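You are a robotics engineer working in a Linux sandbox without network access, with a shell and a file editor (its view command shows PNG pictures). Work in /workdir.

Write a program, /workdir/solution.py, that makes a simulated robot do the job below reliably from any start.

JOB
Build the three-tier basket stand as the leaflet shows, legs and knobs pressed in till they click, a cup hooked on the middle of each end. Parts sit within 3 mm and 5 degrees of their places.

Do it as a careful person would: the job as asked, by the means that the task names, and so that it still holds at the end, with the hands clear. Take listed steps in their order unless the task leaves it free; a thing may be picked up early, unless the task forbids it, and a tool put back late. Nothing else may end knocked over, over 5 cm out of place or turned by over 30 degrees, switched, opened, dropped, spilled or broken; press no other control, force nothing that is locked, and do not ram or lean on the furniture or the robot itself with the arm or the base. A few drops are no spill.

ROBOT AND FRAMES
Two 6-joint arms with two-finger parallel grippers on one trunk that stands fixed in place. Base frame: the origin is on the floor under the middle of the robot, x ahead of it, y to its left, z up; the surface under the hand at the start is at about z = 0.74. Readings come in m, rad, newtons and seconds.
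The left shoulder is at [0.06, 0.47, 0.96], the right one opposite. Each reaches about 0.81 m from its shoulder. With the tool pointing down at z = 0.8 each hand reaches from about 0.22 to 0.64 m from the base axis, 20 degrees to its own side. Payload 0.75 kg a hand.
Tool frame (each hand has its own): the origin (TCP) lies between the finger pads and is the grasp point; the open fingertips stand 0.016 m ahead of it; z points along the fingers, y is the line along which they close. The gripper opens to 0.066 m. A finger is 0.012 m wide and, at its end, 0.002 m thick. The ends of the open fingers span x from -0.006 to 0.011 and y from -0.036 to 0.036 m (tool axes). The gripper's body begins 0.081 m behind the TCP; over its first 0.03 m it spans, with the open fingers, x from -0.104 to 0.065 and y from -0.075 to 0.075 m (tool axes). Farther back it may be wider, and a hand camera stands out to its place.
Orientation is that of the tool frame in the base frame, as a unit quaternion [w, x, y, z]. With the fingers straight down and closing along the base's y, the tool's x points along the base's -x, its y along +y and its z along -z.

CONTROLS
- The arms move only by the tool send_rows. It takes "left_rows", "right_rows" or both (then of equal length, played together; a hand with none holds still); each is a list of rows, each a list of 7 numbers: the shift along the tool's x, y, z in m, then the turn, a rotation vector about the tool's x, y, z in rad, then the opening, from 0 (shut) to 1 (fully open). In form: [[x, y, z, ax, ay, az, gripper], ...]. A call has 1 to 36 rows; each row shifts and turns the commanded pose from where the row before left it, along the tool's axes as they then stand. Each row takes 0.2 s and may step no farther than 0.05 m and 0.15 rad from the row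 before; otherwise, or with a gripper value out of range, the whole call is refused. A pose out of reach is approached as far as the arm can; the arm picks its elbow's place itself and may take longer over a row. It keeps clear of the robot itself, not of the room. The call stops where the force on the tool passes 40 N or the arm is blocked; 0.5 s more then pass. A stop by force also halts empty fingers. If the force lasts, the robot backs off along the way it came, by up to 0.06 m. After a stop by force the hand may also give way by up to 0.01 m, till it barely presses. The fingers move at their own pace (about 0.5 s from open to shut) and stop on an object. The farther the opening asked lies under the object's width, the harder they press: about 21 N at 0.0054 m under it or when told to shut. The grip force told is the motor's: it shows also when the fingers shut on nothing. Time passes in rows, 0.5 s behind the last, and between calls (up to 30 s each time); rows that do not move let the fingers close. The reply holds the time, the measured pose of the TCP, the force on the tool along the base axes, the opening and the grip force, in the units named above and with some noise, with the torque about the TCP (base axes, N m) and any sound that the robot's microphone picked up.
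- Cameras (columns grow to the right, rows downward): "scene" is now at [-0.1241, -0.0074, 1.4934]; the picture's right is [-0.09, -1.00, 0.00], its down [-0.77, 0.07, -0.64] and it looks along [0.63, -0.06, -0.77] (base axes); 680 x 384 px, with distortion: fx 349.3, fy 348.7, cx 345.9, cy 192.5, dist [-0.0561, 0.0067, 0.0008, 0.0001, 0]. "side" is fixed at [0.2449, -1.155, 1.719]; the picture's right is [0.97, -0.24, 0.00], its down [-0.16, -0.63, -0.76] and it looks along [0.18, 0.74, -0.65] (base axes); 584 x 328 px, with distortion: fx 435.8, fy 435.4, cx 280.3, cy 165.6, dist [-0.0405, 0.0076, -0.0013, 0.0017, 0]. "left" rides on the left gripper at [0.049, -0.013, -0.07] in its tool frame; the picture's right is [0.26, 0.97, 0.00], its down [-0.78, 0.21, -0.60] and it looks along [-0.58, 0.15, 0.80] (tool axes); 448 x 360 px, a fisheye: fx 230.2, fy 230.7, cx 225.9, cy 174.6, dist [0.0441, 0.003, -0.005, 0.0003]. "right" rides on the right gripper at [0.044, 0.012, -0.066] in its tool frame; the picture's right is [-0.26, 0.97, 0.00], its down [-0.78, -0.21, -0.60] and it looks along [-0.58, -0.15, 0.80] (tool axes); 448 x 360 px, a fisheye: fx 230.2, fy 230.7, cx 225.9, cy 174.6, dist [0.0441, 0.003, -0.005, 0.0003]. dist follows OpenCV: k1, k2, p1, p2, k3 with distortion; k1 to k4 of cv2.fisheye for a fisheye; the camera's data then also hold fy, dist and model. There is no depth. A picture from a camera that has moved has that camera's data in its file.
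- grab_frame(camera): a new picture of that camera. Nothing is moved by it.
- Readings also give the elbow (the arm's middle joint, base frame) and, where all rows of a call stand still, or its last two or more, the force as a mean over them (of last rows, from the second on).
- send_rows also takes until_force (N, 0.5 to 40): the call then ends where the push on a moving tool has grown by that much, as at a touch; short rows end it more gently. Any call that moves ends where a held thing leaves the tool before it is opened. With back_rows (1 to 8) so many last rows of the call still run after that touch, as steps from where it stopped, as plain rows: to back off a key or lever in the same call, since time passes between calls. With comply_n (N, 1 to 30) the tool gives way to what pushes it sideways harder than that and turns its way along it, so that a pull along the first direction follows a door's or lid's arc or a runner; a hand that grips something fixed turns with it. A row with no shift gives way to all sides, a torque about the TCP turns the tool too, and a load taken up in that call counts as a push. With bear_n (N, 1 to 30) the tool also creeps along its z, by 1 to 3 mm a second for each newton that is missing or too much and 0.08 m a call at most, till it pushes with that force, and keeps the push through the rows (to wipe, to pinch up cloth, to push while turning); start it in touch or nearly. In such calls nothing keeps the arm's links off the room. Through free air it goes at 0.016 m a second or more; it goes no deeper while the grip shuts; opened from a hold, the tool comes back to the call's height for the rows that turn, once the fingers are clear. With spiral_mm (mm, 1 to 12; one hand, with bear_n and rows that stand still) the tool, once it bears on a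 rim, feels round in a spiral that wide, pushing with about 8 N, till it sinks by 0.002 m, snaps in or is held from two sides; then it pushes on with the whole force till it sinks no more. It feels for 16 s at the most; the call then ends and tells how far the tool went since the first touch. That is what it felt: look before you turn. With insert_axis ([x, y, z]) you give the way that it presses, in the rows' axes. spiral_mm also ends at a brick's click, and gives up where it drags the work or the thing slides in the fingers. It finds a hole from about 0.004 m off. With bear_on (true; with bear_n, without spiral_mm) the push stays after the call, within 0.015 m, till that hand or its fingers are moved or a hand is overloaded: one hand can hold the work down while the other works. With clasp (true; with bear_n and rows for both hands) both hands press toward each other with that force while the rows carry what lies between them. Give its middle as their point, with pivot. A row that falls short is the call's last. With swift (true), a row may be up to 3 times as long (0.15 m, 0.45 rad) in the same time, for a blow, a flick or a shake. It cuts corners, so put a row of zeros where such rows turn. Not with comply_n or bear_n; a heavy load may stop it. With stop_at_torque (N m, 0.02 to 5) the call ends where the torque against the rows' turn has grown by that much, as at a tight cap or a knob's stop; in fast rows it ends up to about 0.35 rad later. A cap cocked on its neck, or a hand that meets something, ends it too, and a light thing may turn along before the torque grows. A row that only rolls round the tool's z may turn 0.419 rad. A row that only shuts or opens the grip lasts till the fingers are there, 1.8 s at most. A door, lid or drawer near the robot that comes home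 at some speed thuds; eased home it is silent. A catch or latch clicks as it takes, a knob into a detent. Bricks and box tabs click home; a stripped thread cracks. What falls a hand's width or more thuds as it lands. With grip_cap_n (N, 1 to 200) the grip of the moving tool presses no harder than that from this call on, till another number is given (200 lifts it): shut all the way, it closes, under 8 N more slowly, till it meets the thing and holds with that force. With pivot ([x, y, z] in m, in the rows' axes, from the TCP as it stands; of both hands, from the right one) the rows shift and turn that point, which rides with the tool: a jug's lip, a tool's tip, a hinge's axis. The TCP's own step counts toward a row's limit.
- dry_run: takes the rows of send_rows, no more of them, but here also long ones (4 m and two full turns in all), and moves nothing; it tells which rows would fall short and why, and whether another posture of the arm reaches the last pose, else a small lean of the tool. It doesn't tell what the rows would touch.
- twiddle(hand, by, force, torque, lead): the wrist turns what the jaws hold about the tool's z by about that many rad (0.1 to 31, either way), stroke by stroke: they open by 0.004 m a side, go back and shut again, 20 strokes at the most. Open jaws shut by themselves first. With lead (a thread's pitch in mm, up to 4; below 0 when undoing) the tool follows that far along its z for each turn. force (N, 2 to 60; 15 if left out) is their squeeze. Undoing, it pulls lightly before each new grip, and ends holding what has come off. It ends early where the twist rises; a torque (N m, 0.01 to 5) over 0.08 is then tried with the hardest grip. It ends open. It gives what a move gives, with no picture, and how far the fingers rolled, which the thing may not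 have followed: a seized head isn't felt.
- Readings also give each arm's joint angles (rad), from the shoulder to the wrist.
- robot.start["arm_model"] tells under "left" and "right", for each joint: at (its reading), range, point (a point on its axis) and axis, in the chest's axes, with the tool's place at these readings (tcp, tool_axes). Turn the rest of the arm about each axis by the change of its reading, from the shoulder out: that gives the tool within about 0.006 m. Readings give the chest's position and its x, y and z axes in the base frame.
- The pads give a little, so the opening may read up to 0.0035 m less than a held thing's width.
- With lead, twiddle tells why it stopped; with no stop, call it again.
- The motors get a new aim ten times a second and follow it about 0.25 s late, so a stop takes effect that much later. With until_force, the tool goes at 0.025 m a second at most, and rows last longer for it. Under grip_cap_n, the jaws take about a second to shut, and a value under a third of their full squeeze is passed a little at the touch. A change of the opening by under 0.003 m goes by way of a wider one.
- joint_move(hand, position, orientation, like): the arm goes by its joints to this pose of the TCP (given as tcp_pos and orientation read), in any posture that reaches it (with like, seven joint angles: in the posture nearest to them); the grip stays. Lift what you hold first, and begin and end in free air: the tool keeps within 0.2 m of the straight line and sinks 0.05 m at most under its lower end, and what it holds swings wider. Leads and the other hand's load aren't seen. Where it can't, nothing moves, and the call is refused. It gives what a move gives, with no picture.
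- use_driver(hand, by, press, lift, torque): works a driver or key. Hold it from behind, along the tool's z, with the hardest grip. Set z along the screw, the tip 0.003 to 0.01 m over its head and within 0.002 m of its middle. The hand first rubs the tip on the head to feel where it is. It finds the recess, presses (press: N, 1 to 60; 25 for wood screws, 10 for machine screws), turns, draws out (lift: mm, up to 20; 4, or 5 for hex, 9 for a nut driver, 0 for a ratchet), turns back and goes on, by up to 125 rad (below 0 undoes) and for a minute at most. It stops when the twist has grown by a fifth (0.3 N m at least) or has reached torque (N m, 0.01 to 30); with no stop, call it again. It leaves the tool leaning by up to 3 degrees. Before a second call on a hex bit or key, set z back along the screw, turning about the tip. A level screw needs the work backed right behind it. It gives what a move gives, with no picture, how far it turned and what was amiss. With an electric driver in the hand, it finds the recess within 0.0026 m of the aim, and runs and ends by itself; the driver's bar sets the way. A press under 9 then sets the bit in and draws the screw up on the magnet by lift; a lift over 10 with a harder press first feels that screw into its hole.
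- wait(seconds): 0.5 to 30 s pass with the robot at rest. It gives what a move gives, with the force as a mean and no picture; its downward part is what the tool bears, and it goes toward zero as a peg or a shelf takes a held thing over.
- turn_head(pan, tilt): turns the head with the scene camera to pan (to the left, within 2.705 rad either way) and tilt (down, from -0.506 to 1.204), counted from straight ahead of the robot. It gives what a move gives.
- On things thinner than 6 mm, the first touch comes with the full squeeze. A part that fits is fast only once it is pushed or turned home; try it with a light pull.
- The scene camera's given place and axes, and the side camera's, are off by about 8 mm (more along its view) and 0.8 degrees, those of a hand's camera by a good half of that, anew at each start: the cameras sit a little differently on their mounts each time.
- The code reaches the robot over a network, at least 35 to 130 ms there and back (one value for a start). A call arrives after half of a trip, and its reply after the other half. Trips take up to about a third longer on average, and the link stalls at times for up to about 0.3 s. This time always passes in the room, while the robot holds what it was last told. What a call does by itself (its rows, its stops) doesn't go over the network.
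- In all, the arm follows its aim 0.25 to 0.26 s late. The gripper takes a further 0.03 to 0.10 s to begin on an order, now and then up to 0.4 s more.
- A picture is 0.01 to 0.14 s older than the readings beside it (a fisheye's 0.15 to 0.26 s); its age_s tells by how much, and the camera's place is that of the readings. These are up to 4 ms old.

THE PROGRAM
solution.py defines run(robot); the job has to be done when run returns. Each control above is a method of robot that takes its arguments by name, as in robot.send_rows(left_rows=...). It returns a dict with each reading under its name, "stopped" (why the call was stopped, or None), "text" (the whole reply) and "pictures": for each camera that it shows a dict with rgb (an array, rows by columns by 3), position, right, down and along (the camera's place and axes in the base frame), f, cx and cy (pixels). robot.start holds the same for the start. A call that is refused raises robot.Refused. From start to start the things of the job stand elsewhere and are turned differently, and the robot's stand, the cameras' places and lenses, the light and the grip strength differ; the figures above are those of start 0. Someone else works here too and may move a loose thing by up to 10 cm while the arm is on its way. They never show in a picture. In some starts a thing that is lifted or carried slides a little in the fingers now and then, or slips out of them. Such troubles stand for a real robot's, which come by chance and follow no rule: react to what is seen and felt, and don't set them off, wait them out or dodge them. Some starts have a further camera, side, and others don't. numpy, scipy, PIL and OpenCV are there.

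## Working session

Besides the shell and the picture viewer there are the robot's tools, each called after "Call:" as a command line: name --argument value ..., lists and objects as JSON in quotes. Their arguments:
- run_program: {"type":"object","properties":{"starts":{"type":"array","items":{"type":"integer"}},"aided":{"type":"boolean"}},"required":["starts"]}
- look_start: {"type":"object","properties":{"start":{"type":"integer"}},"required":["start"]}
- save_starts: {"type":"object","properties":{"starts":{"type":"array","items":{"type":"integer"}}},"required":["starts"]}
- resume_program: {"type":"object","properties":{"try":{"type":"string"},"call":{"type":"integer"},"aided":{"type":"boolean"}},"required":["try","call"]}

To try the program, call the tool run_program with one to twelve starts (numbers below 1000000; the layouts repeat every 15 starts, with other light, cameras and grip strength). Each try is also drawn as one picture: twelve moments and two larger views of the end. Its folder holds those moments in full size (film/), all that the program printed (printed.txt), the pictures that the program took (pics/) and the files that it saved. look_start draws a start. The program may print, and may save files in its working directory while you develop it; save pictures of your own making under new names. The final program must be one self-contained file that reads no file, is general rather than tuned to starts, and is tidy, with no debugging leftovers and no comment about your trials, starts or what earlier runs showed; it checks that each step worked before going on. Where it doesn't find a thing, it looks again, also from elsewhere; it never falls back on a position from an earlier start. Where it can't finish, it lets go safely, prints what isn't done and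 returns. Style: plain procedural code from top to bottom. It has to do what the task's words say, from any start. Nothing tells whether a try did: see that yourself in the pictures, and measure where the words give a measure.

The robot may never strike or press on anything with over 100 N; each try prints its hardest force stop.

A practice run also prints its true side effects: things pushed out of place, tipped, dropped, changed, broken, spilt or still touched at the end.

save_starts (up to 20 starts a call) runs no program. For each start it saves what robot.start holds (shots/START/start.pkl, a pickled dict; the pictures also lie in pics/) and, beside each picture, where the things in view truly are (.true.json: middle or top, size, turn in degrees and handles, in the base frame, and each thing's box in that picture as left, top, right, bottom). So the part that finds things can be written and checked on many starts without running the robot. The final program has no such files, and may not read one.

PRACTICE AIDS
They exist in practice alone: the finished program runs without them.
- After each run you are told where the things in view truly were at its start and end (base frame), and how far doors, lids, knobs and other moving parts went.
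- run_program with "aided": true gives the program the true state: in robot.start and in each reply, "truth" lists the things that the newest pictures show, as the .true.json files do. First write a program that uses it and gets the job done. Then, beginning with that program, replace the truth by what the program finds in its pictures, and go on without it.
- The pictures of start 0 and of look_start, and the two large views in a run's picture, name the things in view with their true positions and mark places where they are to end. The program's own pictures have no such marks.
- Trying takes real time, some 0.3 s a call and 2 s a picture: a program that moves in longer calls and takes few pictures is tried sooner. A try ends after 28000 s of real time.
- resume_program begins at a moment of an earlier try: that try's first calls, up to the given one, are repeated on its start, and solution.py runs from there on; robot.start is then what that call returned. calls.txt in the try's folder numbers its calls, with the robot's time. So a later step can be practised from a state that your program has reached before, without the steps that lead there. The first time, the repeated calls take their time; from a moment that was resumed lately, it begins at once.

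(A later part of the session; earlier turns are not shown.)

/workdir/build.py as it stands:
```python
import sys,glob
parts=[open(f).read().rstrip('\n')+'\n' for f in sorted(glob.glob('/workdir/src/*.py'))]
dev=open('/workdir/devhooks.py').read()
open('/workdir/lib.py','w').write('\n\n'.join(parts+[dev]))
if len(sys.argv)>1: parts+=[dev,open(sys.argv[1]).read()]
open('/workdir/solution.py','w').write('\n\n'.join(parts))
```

Call:
run_program --starts '[0,9,7]' --aided true

```text
start 0: the program ran to its end; ended at 107 s after 71 calls; force stops 0; side effects: none; picture: runs/022_start0/film.png
truly, at the start (base frame, m): yellow tier basket middle [0.403, 0.241, 0.766], turned -47.0 degrees; green tier basket middle [0.41, -0.365, 0.766], turned -90.0 degrees; hook-on cup middle [0.508, -0.568, 0.762], turned -168.0 degrees; hook-on cup middle [0.662, 0.276, 0.762], turned -15.0 degrees; push-in leg middle [0.565, 0.035, 0.793], turned -90.0 degrees; push-in leg middle [0.565, 0.082, 0.793], turned -90.0 degrees; push-in leg middle [0.565, 0.129, 0.793], turned -90.0 degrees; push-in leg middle [0.565, 0.176, 0.793], turned -90.0 degrees; push-in leg middle [0.565, -0.255, 0.793], turned -90.0 degrees; push-in leg middle [0.565, -0.302, 0.793], turned -90.0 degrees; push-in leg middle [0.565, -0.349, 0.793], turned -90.0 degrees; push-in leg middle [0.565, -0.396, 0.793], turned -90.0 degrees; corner knob middle [0.597, -0.101, 0.764], turned -159.0 degrees; corner knob middle [0.311, -0.243, 0.764], turned -24.0 degrees; corner knob middle [0.448, 0.022, 0.764], turned -152.0 degrees; corner knob middle [0.401, -0.062, 0.764], turned 9.0 degrees
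truly, at the end (base frame, m): yellow tier basket middle [0.403, 0.241, 0.766], turned -47.0 degrees; green tier basket middle [0.41, -0.365, 0.766], turned -90.0 degrees; hook-on cup middle [0.508, -0.568, 0.762], turned -168.0 degrees; hook-on cup middle [0.662, 0.276, 0.762], turned -15.0 degrees; push-in leg middle [0.565, 0.035, 0.793], turned -90.0 degrees; push-in leg middle [0.565, 0.082, 0.793], turned -90.0 degrees; push-in leg middle [0.565, 0.129, 0.793], turned -90.0 degrees; push-in leg middle [0.565, 0.176, 0.793], turned -90.0 degrees; push-in leg middle [0.565, -0.255, 0.793], turned -90.0 degrees; push-in leg middle [0.565, -0.302, 0.793], turned -90.0 degrees; push-in leg middle [0.565, -0.349, 0.793], turned -90.0 degrees; push-in leg middle [0.565, -0.396, 0.793], turned -90.0 degrees; corner knob middle [0.597, -0.101, 0.764], turned -159.0 degrees; corner knob middle [0.311, -0.243, 0.764], turned -24.0 degrees; corner knob middle [0.448, 0.022, 0.764], turned -152.0 degrees; corner knob middle [0.401, -0.062, 0.764], turned 9.0 degrees
31 [2.  2.7 2.8 3. ]
31 [2.  2.7 2.8 3. ]
28 [('pink', array([-4.7, -4.3, -2.6])), ('yellow', array([-8.4,  2.4, 36.5])), ('green', array([ 0.1, -4.8, -4.1]))]
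[ 0.5  0.5 -0.4 -1.8  1.5  0.2] [ 0.  -0.1 -0.2  2.6 -2.   0. ]
[ 1.1  0.6 -0.  -2.8  0.3  3.7] [ 0.  -0.3 -0.2 -3.6 -1.9  0. ]
CHECKPOINT cal call 71 t 106.5

start 9: the program ran to its end; ended at 115 s after 71 calls; force stops 0; side effects: none; picture: runs/022_start9/film.png
truly, at the start (base frame, m): yellow tier basket middle [0.469, 0.213, 0.766], turned 104.0 degrees; green tier basket middle [0.449, -0.404, 0.766], turned -124.0 degrees; hook-on cup middle [0.639, -0.572, 0.765], turned 105.0 degrees; hook-on cup middle [0.483, 0.038, 0.771], turned 110.0 degrees; push-in leg middle [0.615, -0.015, 0.793], turned -90.0 degrees; push-in leg middle [0.615, 0.032, 0.793], turned -90.0 degrees; push-in leg middle [0.615, 0.079, 0.793], turned -90.0 degrees; push-in leg middle [0.615, 0.126, 0.793], turned -90.0 degrees; push-in leg middle [0.615, -0.305, 0.793], turned -90.0 degrees; push-in leg middle [0.615, -0.352, 0.793], turned -90.0 degrees; push-in leg middle [0.615, -0.399, 0.793], turned -90.0 degrees; push-in leg middle [0.615, -0.446, 0.793], turned -90.0 degrees; corner knob middle [0.448, -0.156, 0.764], turned 0.0 degrees; corner knob middle [0.369, -0.01, 0.764], turned 167.0 degrees; corner knob middle [0.35, 0.056, 0.755], turned 147.0 degrees; corner knob middle [0.454, -0.064, 0.764], turned -144.0 degrees
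truly, at the end (base frame, m): yellow tier basket middle [0.469, 0.213, 0.766], turned 104.0 degrees; green tier basket middle [0.449, -0.404, 0.766], turned -124.0 degrees; hook-on cup middle [0.639, -0.572, 0.765], turned 105.0 degrees; hook-on cup middle [0.483, 0.038, 0.771], turned 110.0 degrees; push-in leg middle [0.615, -0.015, 0.793], turned -90.0 degrees; push-in leg middle [0.615, 0.032, 0.793], turned -90.0 degrees; push-in leg middle [0.615, 0.079, 0.793], turned -90.0 degrees; push-in leg middle [0.615, 0.126, 0.793], turned -90.0 degrees; push-in leg middle [0.615, -0.305, 0.793], turned -90.0 degrees; push-in leg middle [0.615, -0.352, 0.793], turned -90.0 degrees; push-in leg middle [0.615, -0.399, 0.793], turned -90.0 degrees; push-in leg middle [0.615, -0.446, 0.793], turned -90.0 degrees; corner knob middle [0.448, -0.156, 0.764], turned 0.0 degrees; corner knob middle [0.369, -0.01, 0.764], turned 167.0 degrees; corner knob middle [0.35, 0.056, 0.755], turned 147.0 degrees; corner knob middle [0.454, -0.064, 0.764], turned -144.0 degrees
28 [1.8 3.  3.1 3.7]
29 [1.7 3.  3.5 3.7]
28 [('pink', array([-1.8,  8.6,  5.5])), ('yellow', array([ 5.6, 18.2, -7.8])), ('green', array([-5. ,  3.4, 17.6]))]
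[-0.9  0.3 -0.2  3.3 -1.8 -1.1] [ 0.  -0.2 -0.1 -0.7 -4.4  0. ]
[ 1.7  0.7 -0.5 -6.1 -0.1 -1. ] [ 0.  -0.2 -0.1 -1.5  0.6  0. ]
CHECKPOINT cal call 71 t 115.4

start 7: the program ran to its end; ended at 111 s after 71 calls; force stops 0; side effects: none; picture: runs/022_start7/film.png
truly, at the start (base frame, m): yellow tier basket middle [0.403, 0.351, 0.766], turned -103.0 degrees; green tier basket middle [0.41, -0.265, 0.766], turned -90.0 degrees; hook-on cup middle [0.476, -0.464, 0.762], turned -29.0 degrees; hook-on cup middle [0.545, 0.353, 0.771], turned -71.0 degrees; push-in leg middle [0.565, 0.135, 0.793], turned -90.0 degrees; push-in leg middle [0.565, 0.182, 0.793], turned -90.0 degrees; push-in leg middle [0.565, 0.229, 0.793], turned -90.0 degrees; push-in leg middle [0.565, 0.276, 0.793], turned -90.0 degrees; push-in leg middle [0.565, -0.155, 0.793], turned -90.0 degrees; push-in leg middle [0.565, -0.202, 0.793], turned -90.0 degrees; push-in leg middle [0.565, -0.249, 0.793], turned -90.0 degrees; push-in leg middle [0.565, -0.296, 0.793], turned -90.0 degrees; corner knob middle [0.365, 0.194, 0.764], turned 115.0 degrees; corner knob middle [0.315, 0.072, 0.764], turned -18.0 degrees; corner knob middle [0.399, 0.063, 0.764], turned -30.0 degrees; corner knob middle [0.397, 0.105, 0.764], turned -169.0 degrees
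truly, at the end (base frame, m): yellow tier basket middle [0.403, 0.351, 0.766], turned -103.0 degrees; green tier basket middle [0.41, -0.265, 0.766], turned -90.0 degrees; hook-on cup middle [0.476, -0.464, 0.762], turned -29.0 degrees; hook-on cup middle [0.545, 0.353, 0.771], turned -71.0 degrees; push-in leg middle [0.565, 0.135, 0.793], turned -90.0 degrees; push-in leg middle [0.565, 0.182, 0.793], turned -90.0 degrees; push-in leg middle [0.565, 0.229, 0.793], turned -90.0 degrees; push-in leg middle [0.565, 0.276, 0.793], turned -90.0 degrees; push-in leg middle [0.565, -0.155, 0.793], turned -90.0 degrees; push-in leg middle [0.565, -0.202, 0.793], turned -90.0 degrees; push-in leg middle [0.565, -0.249, 0.793], turned -90.0 degrees; push-in leg middle [0.565, -0.296, 0.793], turned -90.0 degrees; corner knob middle [0.365, 0.194, 0.764], turned 115.0 degrees; corner knob middle [0.315, 0.072, 0.764], turned -18.0 degrees; corner knob middle [0.399, 0.063, 0.764], turned -30.0 degrees; corner knob middle [0.397, 0.105, 0.764], turned -169.0 degrees
34 [1.8 3.3 3.3 3.5]
33 [1.8 3.3 3.3 3.5]
28 [('pink', array([1.5, 9. , 5.1])), ('yellow', array([-0.5,  9.7, -6.1])), ('green', array([1.5, 6.5, 3.8]))]
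[ 0.2  0.8 -0.7  0.2  0.5 -0.9] [ 0.  -0.4 -0.2 -1.  -0.8  0. ]
[ 1.3  0.8 -0.  -4.7  0.8  1.9] [ 0.  -0.4 -0.6 -3.4 -6.4  0. ]
CHECKPOINT cal call 71 t 110.9
```

```bash
cd /workdir && ls && wc -l src/*.py devhooks.py build.py
```

```text
__pycache__
an1.py
build.py
dev.py
devhooks.py
exp1.py
exp10.py
exp11.py
exp2.py
exp3.py
exp4.py
exp5.py
exp6.py
exp7.py
exp8.py
exp9.py
kin.py
lib.py
mont.py
old
pics
runs
shots
solution.py
src
start0
tmp
vis.py
   90 src/a_geometry.py
  204 src/b_arm.py
  210 src/c_vision.py
   71 src/d_calib.py
  215 src/e_plan.py
  116 src/f_look.py
   98 devhooks.py
    6 build.py
 1010 total
```

```bash
cd /workdir && cat src/a_geometry.py src/b_arm.py
```

```text
"""Builds the three-tier basket stand: legs, yellow basket, legs, green basket, knobs, cups."""
import itertools
from types import SimpleNamespace

import cv2
import numpy as np
from scipy.spatial.transform import Rotation

# ---------------------------------------------------------------- geometry

EX, EY, EZ = np.eye(3)


class GiveUp(Exception):
    """A step can't be done."""


def rot(v):
    return cv2.Rodrigues(np.asarray(v, float))[0]


def rot_y(a):
    c, s = np.cos(a), np.sin(a)
    return np.array([[c, 0, s], [0, 1, 0], [-s, 0, c]])


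def rot_z(a):
    c, s = np.cos(a), np.sin(a)
    return np.array([[c, -s, 0], [s, c, 0], [0, 0, 1]])


def frame(R=np.eye(3), p=(0, 0, 0)):
    M = np.eye(4)
    M[:3, :3], M[:3, 3] = R, p
    return M


def inv(M):
    return frame(M[:3, :3].T, -M[:3, :3].T @ M[:3, 3])


def app(M, P):
    return np.asarray(P) @ M[:3, :3].T + M[:3, 3]


def moved(M, v):
    return frame(M[:3, :3], M[:3, 3] + v)


def shift(x):
    """The frame of six numbers: a step and a rotation vector."""
    return frame(rot(x[3:6]), x[:3])


def gap(M):
    return np.r_[M[:3, 3], Rotation.from_matrix(M[:3, :3]).as_rotvec()]


def unit(v):
    return v / (np.linalg.norm(v, axis=-1, keepdims=True) + 1e-12)


def heading(v):
    return np.arctan2(v[1], v[0])


def level(M):
    return frame(rot_z(heading(M[:3, 0])), M[:3, 3])


def lean(M):
    return np.arccos(np.clip(M[2, 2], -1, 1))


def pointing(azimuth, tilt, roll=0.0):
    """Tool axes with the fingers tilted from straight down toward the azimuth."""
    return rot_z(azimuth) @ rot_y(np.pi - tilt) @ rot_z(roll)


def fit(f, x, loose, rounds=6, soft=2.5):
    """Robust least squares. f gives residuals in sigmas, loose the sigmas of x about zero."""
    x = np.array(x, float)
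    prior = np.diag(1 / np.asarray(loose, float) ** 2)
    for _ in range(rounds):
        r = f(x)
        J = np.array([(f(x + e) - r) / 1e-6 for e in np.eye(len(x)) * 1e-6]).T
        w = 1 / (1 + (r / soft) ** 2)
        H = J.T @ (J * w[:, None]) + prior
        x -= np.linalg.solve(H, J.T @ (w * r) + prior @ x)
    return x, np.linalg.inv(H), f(x)
# ---------------------------------------------------------------- arms

UPPER_ARM, ELBOW_BEND, FOREARM, HAND = np.hypot(0.3, 0.06), np.arctan2(0.06, 0.3), 0.3, 0.2
LOWEST = np.array([-1.9, -1.3, 0.47, -2.0, 0.22, -2.85])
HIGHEST = np.array([1.9, 1.17, 2.9, 2.0, 2.1, 2.85])
STIFFNESS = np.array([86.0, 265.0, 240.0, 21.0, 78.0, 21.0])
FULL_OPENING = 0.066

robot = None
arms = {}
heard = []


def chain(arm, q):
    """The tool's frame, and a point on each joint's axis and the axes, at joint angles q."""
    s = arm.side
    waist = rot_z(s * q[0])
    elbow = arm.shoulder + waist @ rot_y(q[1] + ELBOW_BEND)[:, 2] * UPPER_ARM
    fore = waist @ rot_y(q[1] + q[2])
    wrist = elbow + fore[:, 2] * FOREARM
    rolled = fore @ rot_z(s * q[3])
    R = rolled @ rot_y(q[4]) @ rot_z(s * q[5])
    return (frame(R, wrist + R[:, 2] * HAND),
            np.array([arm.shoulder, arm.shoulder, elbow, wrist, wrist, wrist]),
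            np.array([s * EZ, waist[:, 1], waist[:, 1], s * fore[:, 2], rolled[:, 1], s * R[:, 2]]))


def fk(arm, q):
    return chain(arm, q)[0]


def ik(arm, M):
    d = M[:3, 3] - M[:3, 2] * HAND - arm.shoulder
    span = min(np.linalg.norm(d), UPPER_ARM + FOREARM - 1e-5)
    azimuth, slope = heading(d), np.arctan2(np.hypot(d[0], d[1]), d[2])
    a = np.arccos((UPPER_ARM ** 2 + span ** 2 - FOREARM ** 2) / (2 * UPPER_ARM * span))
    b = np.arccos((FOREARM ** 2 + span ** 2 - UPPER_ARM ** 2) / (2 * FOREARM * span))
    W = (rot_z(azimuth) @ rot_y(slope + b)).T @ M[:3, :3]
    roll, pitch = heading(W[:, 2]), lean(W)
    spin = heading(((rot_z(roll) @ rot_y(pitch)).T @ W)[:, 0])
    s = arm.side
    return np.array([s * azimuth, slope - a - ELBOW_BEND, a + b + ELBOW_BEND, s * roll, pitch, s * spin])


def jacobian(arm, q):
    M, points, axes = chain(arm, q)
    return np.vstack([np.cross(axes, M[:3, 3] - points).T, axes.T])


def weight(arm, q):
    """The torque of the arm's own weight on each joint, in N m."""
    M, points, axes = chain(arm, q)
    places = [(1.8, points[2], 2), (1.0, points[3], 3), (0.8, points[3] + 0.1 * M[:3, 2], 6)]
    return sum(9.8 * mass * (np.arange(6) < joints) * (axes[:, 1] * (p - points)[:, 0] - axes[:, 0] * (p - points)[:, 1])
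               for mass, p, joints in places)


def misreading(arm, q):
    """By how much the true joint angles exceed the read ones."""
    return arm.offset + arm.flex * weight(arm, q)


def true_pose(arm, q=None):
    q = arm.q if q is None else q
    return fk(arm, q + misreading(arm, q))


def joints_for(arm, M):
    """The joint readings at which the tool truly has the pose M, or None if out of reach."""
    q = ik(arm, M)
    if np.any(q < LOWEST) or np.any(q > HIGHEST):
        return None
    return q - misreading(arm, q - arm.offset)


def read_pose(reply, hand):
    w, x, y, z = reply[hand + "_orientation"]
    return frame(Rotation.from_quat([x, y, z, w]).as_matrix(), reply[hand + "_tcp_pos"])


def note(reply):
    """Takes over the readings of a reply."""
    for arm in arms.values():
        arm.q = ik(arm, read_pose(reply, arm.name))
        arm.force = np.array(reply[arm.name + "_force"])
        arm.opening = reply[arm.name + "_opening"]
    if reply.get("heard"):
        heard.append(str(reply["heard"]))
    return reply


def play(arm, q):
    """The middle and the half width of the band within which a joint rests off its command."""
    load = weight(arm, q)
    return (arm.droop - load * [0, 0.00178, 0.0016, 0.009, 0.013, 0],
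            [0.0038, 0.0031, 0.003, 0.0015, 0.001, 0.0035] + np.abs(load) * [0, 0.00069, 0.0005, 0, 0, 0])


def command_for(arm, goal, start):
    """The command that brings each joint from start to rest at goal, in spite of its friction."""
    middle, band = play(arm, goal)
    return goal + middle + band * np.clip((goal - start) / 0.0015, -1, 1)


def learn_droop(arm, before):
    middle, band = play(arm, arm.q)
    off, step = arm.command - arm.q - middle, arm.q - before
    arm.droop = arm.droop + np.where(np.abs(step) > 0.002, 0.5 * (off - band * np.sign(step)),
                                     0.5 * (off - np.clip(off, -band, band)))


def reset_command(arm):
    """Gives the arm a known command, about where it stands."""
    arm.command = arm.q + play(arm, arm.q)[0]
    M = fk(arm, arm.command)
    x, y, z, w = Rotation.from_matrix(M[:3, :3]).as_quat()
    try:
        note(robot.joint_move(hand=arm.name, position=M[:3, 3].tolist(), orientation=[w, x, y, z],
                              like=np.insert(arm.command, 2, 0).tolist()))
    except robot.Refused:
        arm.command = arm.q


def rows_through(arm, commands, speed):
    """Rows that lead through joint commands, easing in and out; speed in m a second."""
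    points = np.array([arm.command] + list(commands))
    fine = np.vstack([np.linspace(a, b, 12, endpoint=False) for a, b in zip(points, points[1:])] + [points[-1:]])
    poses = [fk(arm, q) for q in fine]
    steps = np.array([gap(inv(a) @ b) for a, b in zip(poses, poses[1:])])
    length = np.r_[0, np.cumsum(np.maximum.reduce([np.linalg.norm(steps[:, :3], axis=1), np.full(len(steps), 1e-7),
                                                   np.linalg.norm(steps[:, 3:], axis=1) / 3,
                                                   np.abs(np.diff(fine, axis=0)).max(axis=1) / 4]))]
    count = int(np.ceil(length[-1] / (0.2 * speed)))
    pace = np.r_[0.3, 0.7, np.ones(count - 1), 0.6, 0.25] if count > 2 else np.ones(count)
    at = np.r_[0, np.cumsum(pace)] / pace.sum() * length[-1]
    poses = [fk(arm, q) for q in np.array([np.interp(at, length, column) for column in fine.T]).T]
    return [gap(inv(a) @ b).tolist() + [arm.grip] for a, b in zip(poses, poses[1:])]


def send(arm, commands, speed=0.2, rest=0):
    """Leads the command through the joint angles. False if the arm was stopped."""
    rows = rows_through(arm, commands, speed) + [[0.0] * 6 + [arm.grip]] * rest
    for first in range(0, len(rows), 36):
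        reply = note(robot.send_rows(**{arm.name + "_rows": rows[first:first + 36]}))
        if reply["stopped"]:
            print("The %s arm was stopped: %s" % (arm.name, reply["stopped"]))
            reset_command(arm)
            return False
    arm.command = np.array(commands[-1])
    return True


def follow(arm, path, speed=0.2):
    """Moves through free air along joint angles. False if the arm was stopped."""
    path = [arm.q] + list(path)
    if not send(arm, [command_for(arm, b, a) for a, b in zip(path, path[1:])], speed, rest=1):
        return False
    learn_droop(arm, path[-2])
    return True


def line(arm, goal, start=None):
    """Joint angles along the straight way of the tool to a true pose, or None if out of reach."""
    start = true_pose(arm) if start is None else start
    x = gap(inv(start) @ goal)
    count = 1 + int(np.linalg.norm(x[:3]) / 0.025 + np.linalg.norm(x[3:]) / 0.2)
    ways = [start @ shift(x * k / count) for k in range(1, count + 1)]
    return [q - misreading(arm, q - arm.offset) for q in (ik(arm, M) for M in ways)]


def settle(arm, goal, within=0.0008, point=(0, 0, 0), speed=0.1, tries=4):
    """Brings the tool straight to a true pose, till a point of it is within so much of its place."""
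    for _ in range(tries):
        if not follow(arm, line(arm, goal), speed):
            return False
        if np.linalg.norm(app(true_pose(arm), point) - app(goal, point)) < within:
            break
    return True


def set_grip(arm, opening, cap=None):
    arm.grip = float(np.clip(opening / FULL_OPENING, 0, 1))
    options = {} if cap is None else {"grip_cap_n": cap}
    note(robot.send_rows(**{arm.name + "_rows": [[0.0] * 6 + [arm.grip]] * 2}, **options))


def camera_frame(picture):
    u, _, vt = np.linalg.svd(np.array([picture["right"], picture["down"], picture["along"]], float).T)
    return frame(u @ vt, picture["position"])


def begin(the_robot):
    global robot
    robot = the_robot
    start = robot.start
    for name, side in (("left", -1), ("right", 1)):
        mount = inv(read_pose(start, name)) @ camera_frame(start["pictures"][name])
        arms[name] = SimpleNamespace(
            name=name, side=side, grip=1.0, held=None, offset=np.zeros(6), flex=np.zeros(6), droop=np.zeros(6),
            shoulder=np.add(start["arm_model"][name]["point"][1], start["chest position"]),
            stated_mount=mount, mount=mount, lens=start["pictures"][name])
    note(start)
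    for arm in arms.values():
        reset_command(arm)
```

```bash
cd /workdir && cat src/c_vision.py src/d_calib.py
```

```text
# ---------------------------------------------------------------- pictures

def project(lens, P):
    x, y, z = np.moveaxis(np.asarray(P, float), -1, 0)
    k = lens["dist"]
    if lens["model"] == "fisheye":
        r = np.hypot(x, y) + 1e-12
        t = np.arctan2(r, z)
        t2 = t * t
        s = t * (1 + t2 * (k[0] + t2 * (k[1] + t2 * (k[2] + t2 * k[3])))) / r
        u, v = x * s, y * s
    else:
        a, b = x / z, y / z
        r2 = a * a + b * b
        s = 1 + r2 * (k[0] + r2 * (k[1] + r2 * k[4]))
        u = a * s + 2 * k[2] * a * b + k[3] * (r2 + 2 * a * a)
        v = b * s + k[2] * (r2 + 2 * b * b) + 2 * k[3] * a * b
    return np.stack([lens["f"] * u + lens["cx"], lens["fy"] * v + lens["cy"]], -1)


def rays(lens, uv):
    """Unit directions of pixels, in the camera's axes."""
    want = (np.asarray(uv, float) - [lens["cx"], lens["cy"]]) / [lens["f"], lens["fy"]]
    flat = want.copy()
    for _ in range(12):
        r = np.linalg.norm(flat, axis=-1, keepdims=True) + 1e-12
        if lens["model"] == "fisheye":
            D = np.concatenate([flat / r * np.sin(r), np.cos(r)], -1)
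        else:
            D = np.concatenate([flat, np.ones_like(r)], -1)
        flat += want - (project(lens, D) - [lens["cx"], lens["cy"]]) / [lens["f"], lens["fy"]]
    return unit(D)


def pixels(image, uv):
    """The image's values at fractional pixels."""
    flat = np.asarray(uv, np.float32).reshape(-1, 2)
    grid = np.pad(flat, ((0, -len(flat) % 256), (0, 0))).reshape(-1, 256, 2)
    out = cv2.remap(image, grid, None, cv2.INTER_LINEAR, borderMode=cv2.BORDER_REPLICATE)
    return out.reshape((-1,) + image.shape[2:])[:len(flat)].reshape(np.shape(uv)[:-1] + image.shape[2:])


def in_picture(picture, P, margin=6):
    uv = project(picture, P)
    height, width = picture["rgb"].shape[:2]
    return (P[..., 2] > 0.01) & np.all((uv > margin) & (uv < [width - margin, height - margin]), -1)


def paint(picture, colour):
    """How strongly each pixel has a part's colour."""
    r, g, b = np.moveaxis(picture["rgb"].astype(np.float32), 2, 0)
    return np.maximum(0, {"pink": np.minimum(r - g, 2.6 * (b - g) + 12), "yellow": np.minimum(r, g) - 1.55 * b,
                          "green": g - np.maximum(r, b), "blue": b - np.maximum(r, g)}[colour])


def grab(camera):
    return robot.grab_frame(camera=camera)["pictures"][camera]


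def snap(arm):
    """A picture of the hand's camera, with the joint readings that belong to it."""
    picture = dict(grab(arm.name))
    picture.update(hand=arm.name, q=ik(arm, camera_frame(picture) @ inv(arm.stated_mount)), opening=arm.opening)
    return picture


def eye(picture):
    """Where a picture was truly taken from."""
    if "hand" not in picture:
        return picture.get("eye", camera_frame(picture))
    arm = arms[picture["hand"]]
    return true_pose(arm, picture["q"]) @ arm.mount


def edge_normals(lens, M, P, D):
    """Pixels of edge points P that run along D, and the normals of the edges there."""
    uv = project(lens, app(M, P))
    along = unit(project(lens, app(M, P + D * 1e-4)) - uv)
    return uv, np.stack([-along[..., 1], along[..., 0]], -1)


def parabola_top(a, b, c):
    return np.clip(0.5 * (a - c) / (a - 2 * b + c - 1e-9), -1, 1)


def steepest(image, uv, n, reach):
    """How far along n the image rises most, and by how much."""
    s = np.arange(-reach - 1.5, reach + 1.6, 0.5)
    A = pixels(image, uv[:, None] + s[:, None] * n[:, None])
    rise = (A[:, 4:] - A[:, :-4] + A[:, 3:-1] - A[:, 1:-3]) / 3
    m, i = np.arange(len(uv)), rise[:, 1:-1].argmax(1) + 1
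    return s[2:-2][i] + 0.5 * parabola_top(rise[m, i - 1], rise[m, i], rise[m, i + 1]), rise[m, i]


# ---------------------------------------------------------------- seeing baskets

RIM = 0.035
HALF = np.array([0.1005, 0.0705])
TUBES = np.array([[a * 0.091, b * 0.061, RIM] for a in (-1, 1) for b in (-1, 1)])
GRID, GRID_PITCH, GRID_HEIGHT = np.array([13, 10]), np.array([0.012263, 0.013026]), 0.0044
WALL = np.array([0.0986, 0.0686])
SLOT_ROWS = [(s * WALL[0] * EX + 0.0177 * EZ + np.outer(np.arange(8) - 3.5, 0.01102 * EY), EY) for s in (-1, 1)] + \
            [(s * WALL[1] * EY + 0.0177 * EZ + np.outer(np.arange(13) - 6, 0.01137 * EX), EX) for s in (-1, 1)]
PATCH_STEP = 0.0006


def patch_grid(w, h):
    return np.meshgrid(np.arange(-w, w + 1) * PATCH_STEP, np.arange(-h, h + 1) * PATCH_STEP)


def stencil(w, h, distance):
    image = np.clip(distance(*patch_grid(w, h)) / PATCH_STEP + 0.5, 0, 1)
    return cv2.GaussianBlur(image.astype(np.float32), (0, 0), 1.1)


HOLE_STENCIL = stencil(10, 10, lambda x, y: np.maximum(abs(x), abs(y)) - 0.0031)
SLOT_STENCIL = stencil(9, 22, lambda x, y: np.maximum(abs(x) - 0.0027, abs(y) - 0.009))
TUBE_STENCIL = stencil(15, 15, lambda x, y: np.hypot(x, y) - 0.006)
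TUBE_MASK = (np.hypot(*patch_grid(15, 15)) < 0.0085).astype(np.float32)


def floor_holes(extra=0):
    cells = np.mgrid[-extra:GRID[0] + extra, -extra:GRID[1] + extra].reshape(2, -1).T
    return cells, np.c_[(cells - (GRID - 1) / 2) * GRID_PITCH, np.full(len(cells), GRID_HEIGHT)]


def match(picture, image, M, centres, e1, e2, template, reach, mask=None, slant=0.3):
    """Seeks a flat mark near each centre; gives the numbers of those found and their pixels."""
    view = unit(inv(M)[:3, 3] - centres)
    tried = np.flatnonzero(in_picture(picture, app(M, centres)) & (abs(view @ np.cross(e1, e2)) > slant))
    if not len(tried):
        return tried, np.zeros((0, 2))
    x, y = patch_grid(template.shape[1] // 2 + reach, template.shape[0] // 2 + reach)
    spread = (x[..., None] * e1 + y[..., None] * e2) @ M[:3, :3].T
    patches = pixels(image, project(picture, app(M, centres[tried])[:, None, None] + spread))
    score = cv2.matchTemplate(patches.reshape(-1, x.shape[1]), template, cv2.TM_CCOEFF_NORMED, mask=mask)
    k = 2 * reach + 1
    score = np.pad(np.nan_to_num(score, posinf=0, neginf=0), ((0, template.shape[0] - 1), (0, 0)))
    score = score.reshape(len(tried), -1, k)[:, :k]
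    m = np.arange(len(tried))
    j, i = np.unravel_index(score.reshape(len(tried), -1).argmax(1), (k, k))
    good = (np.minimum(i, j) > 0) & (np.maximum(i, j) < k - 1) & (score[m, j, i] > 0.72) & (patches.std((1, 2)) > 2.5)
    m, i, j = m[good], i[good], j[good]
    a = i - reach + parabola_top(score[m, j, i - 1], score[m, j, i], score[m, j, i + 1])
    b = j - reach + parabola_top(score[m, j - 1, i], score[m, j, i], score[m, j + 1, i])
    found = centres[tried[m]] + PATCH_STEP * (a[:, None] * e1 + b[:, None] * e2)
    return tried[m], project(picture, app(M, found))


def basket_marks(picture, image, M, reach):
    """Floor holes (kind 0), tube mouths (1) and wall slots (2): places, pixels and kinds."""
    sets = [(floor_holes()[1], EX, EY, HOLE_STENCIL, reach, None, 0.3), (TUBES, EX, EY, TUBE_STENCIL, reach + 1, TUBE_MASK, 0.3)]
    sets += [(centres, along, EZ, SLOT_STENCIL, reach, None, 0.5) for centres, along in SLOT_ROWS]
    found = [match(picture, image, M, *s) for s in sets]
    return (np.vstack([s[0][i] for s, (i, _) in zip(sets, found)]), np.vstack([uv for _, uv in found]),
            np.concatenate([np.full(len(i), min(n, 2)) for n, (i, _) in enumerate(found)]))


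def pose_from_marks(picture, M, P, uv, sigma, soft=2.5, loose=(0.03,) * 3 + (0.1,) * 3):
    x, cov, r = fit(lambda x: ((project(picture, app(M @ shift(x), P)) - uv) / sigma).ravel(), np.zeros(6), loose, soft=soft)
    return M @ shift(x), cov, np.hypot(*r.reshape(-1, 2).T) < 3


def lock_on(picture, image, M):
    """From a rough pose: grows a match of the floor's grid, then finds where the grid begins."""
    cells, holes = floor_holes(4)
    seeds = []
    for phase in itertools.product((0, 0.5), repeat=2):
        trial = M @ frame(p=[*(phase * GRID_PITCH), 0])
        found = holes[match(picture, image, trial, holes, EX, EY, HOLE_STENCIL, 7)[0]]
        if len(found) >= 8:
            company = (np.linalg.norm(found[:, None] - found, axis=2) < 0.02).sum(1)
            merit = company - 10 * np.linalg.norm(found - found.mean(0), axis=1)
            seeds.append((merit.max(), trial, found[merit.argmax()]))
    if not seeds:
        return None
    _, M, seed = max(seeds, key=lambda s: s[0])
    for radius in (0.02, 0.035, 0.06, 0.2):
        near = np.flatnonzero(np.linalg.norm(holes - seed, axis=1) < radius)
        i, uv = match(picture, image, M, holes[near], EX, EY, HOLE_STENCIL, 7 if radius < 0.05 else 5)
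        if len(i) < 4:
            return None
        M, _, good = pose_from_marks(picture, M, holes[near[i]], uv, 0.35, soft=7)
    got = cells[near[i[good]]]
    shifts = np.mgrid[-4:5, -4:5].reshape(2, -1).T
    votes = np.array([np.all((got >= d) & (got < d + GRID), 1).sum() for d in shifts])
    trials = []
    for d, vote in zip(shifts, votes):
        if vote >= votes.max() - 2:
            trial = M @ frame(p=[*(d * GRID_PITCH), 0])
            kind = basket_marks(picture, image, trial, 3)[2]
            trials.append((vote + 6 * (kind == 1).sum() + 0.5 * (kind == 2).sum() - 0.01 * d @ d, trial))
    return max(trials, key=lambda t: t[0])[1]


def see_basket(picture, colour, guess, search=True):
    """A basket's pose in the camera's frame, from a guess of its pose in the room; or None."""
    image = paint(picture, colour)
    M = inv(eye(picture)) @ guess
    if search:
        M = lock_on(picture, image, M)
    if M is None:
        return None
    for reach in (5, 3):
        P, uv, kind = basket_marks(picture, image, M, reach)
        if len(P) < 10:
            return None
        M, cov, good = pose_from_marks(picture, M, P, uv, np.array([0.35, 0.3, 0.8])[kind, None])
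    count = [int((good & (kind == k)).sum()) for k in range(3)]
    return SimpleNamespace(picture=picture, colour=colour, pose=M, cov=cov, count=count)
# ---------------------------------------------------------------- calibration

FINGER_OUTLINE = np.array([[0.01405, 0.04446, -0.012], [0.00883, 0.03342, 0.01368],
                           [-0.00108, 0.033, 0.01273], [-0.01778, 0.03749, -0.035]])
TABLE_HEIGHT, MAT_THICKNESS = 0.74, 0.009


def finger_edges():
    points, directions = [], []
    for s in (-1, 1):
        corners = FINGER_OUTLINE * [1, s, 1]
        for a, b, n in zip(corners, corners[1:], (8, 4, 14)):
            points.append(np.linspace(a, b, n + 2)[1:-1])
            directions.append(np.tile(s * unit(b - a), (n, 1)))
    return np.vstack(points), np.vstack(directions)


def find_mount(arm, pictures):
    """Finds where the camera sits on the hand, from the outline of the open fingers."""
    image = np.mean([p["rgb"].mean(2) for p in pictures], 0).astype(np.float32)
    P, D = finger_edges()
    stated = arm.stated_mount
    n = edge_normals(arm.lens, inv(stated), P, D)[1]
    steps = np.mgrid[-28:29:1.5, -20:21:1.5, -28:29:1.5].reshape(3, -1).T / 1000
    uv = project(arm.lens, app(inv(stated), P[::2] - steps[:, None]))
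    dark = np.clip(1.6 - cv2.GaussianBlur(image, (0, 0), 1) / (0.45 * np.percentile(image, 70)), 0, 1)
    step = steps[(pixels(dark, uv - 3 * n[::2]) - pixels(dark, uv + 3 * n[::2])).sum(1).argmax()]
    x = np.r_[step, 0, 0, 0]

    def mount(x):
        return frame(stated[:3, :3] @ rot(x[3:]), stated[:3, 3] + x[:3])

    for reach in (7, 4, 2, 2):
        uv, n = edge_normals(arm.lens, inv(mount(x)), P, D)
        edge = uv + n * steepest(image, uv, n, reach)[0][:, None]
        x, cov, r = fit(lambda x: ((project(arm.lens, app(inv(mount(x)), P)) - edge) * n).sum(1) / (0.2 * reach),
                        x, [0.015] * 3 + [0.005] * 3)
    arm.mount = arm.finger_mount = mount(x)
    return np.median(np.abs(r)) < 1.5


def calibrate(sightings):
    """Fits the joints' misreadings, the cameras' mounts and the baskets' places to all sightings."""
    names = sorted({s.colour for s in sightings})
    first = {name: level(baskets[name].pose) for name in names}
    seen = []
    for s in sightings:
        arm, q = arms[s.picture["hand"]], s.picture["q"]
        noise = 2 * s.cov + np.diag([0.0004] * 3 + [0.0025] * 3) ** 2
        seen.append((arm, q, weight(arm, q), s, np.linalg.cholesky(np.linalg.inv(noise)).T))

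    def unpack(x):
        for k, arm in enumerate(arms.values()):
            y = x[18 * k:18 * k + 18]
            arm.offset, arm.flex, arm.mount = y[:6], y[6:12], arm.finger_mount @ shift(y[12:])
        for k, name in enumerate(names):
            dx, dy, turn = x[37 + 3 * k:40 + 3 * k]
            baskets[name].pose = frame(first[name][:3, :3] @ rot_z(turn),
                                       [*(first[name][:2, 3] + [dx, dy]), TABLE_HEIGHT + MAT_THICKNESS + x[36]])

    def residuals(x):
        unpack(x)
        return np.concatenate([scale @ gap(inv(fk(arm, q + arm.offset + arm.flex * load) @ arm.mount @ s.pose)
                                           @ baskets[s.colour].pose) for arm, q, load, s, scale in seen])

    loose = ([0.03, 0.015, 0.015, 0.05, 0.03, 0.05] + [1e-6, 0.0005, 0.0005, 0.005, 0.005, 1e-6]
             + [0.0004, 0.0004, 0.0008] + [0.004] * 3) * 2 + [0.004] + [0.05, 0.05, 0.3] * len(names)
    x = fit(residuals, np.zeros(len(loose)), loose, rounds=3, soft=60)[0]
    x, _, r = fit(residuals, x, loose, rounds=4)
    unpack(x)
    return np.linalg.norm(r.reshape(-1, 6), axis=1)
```

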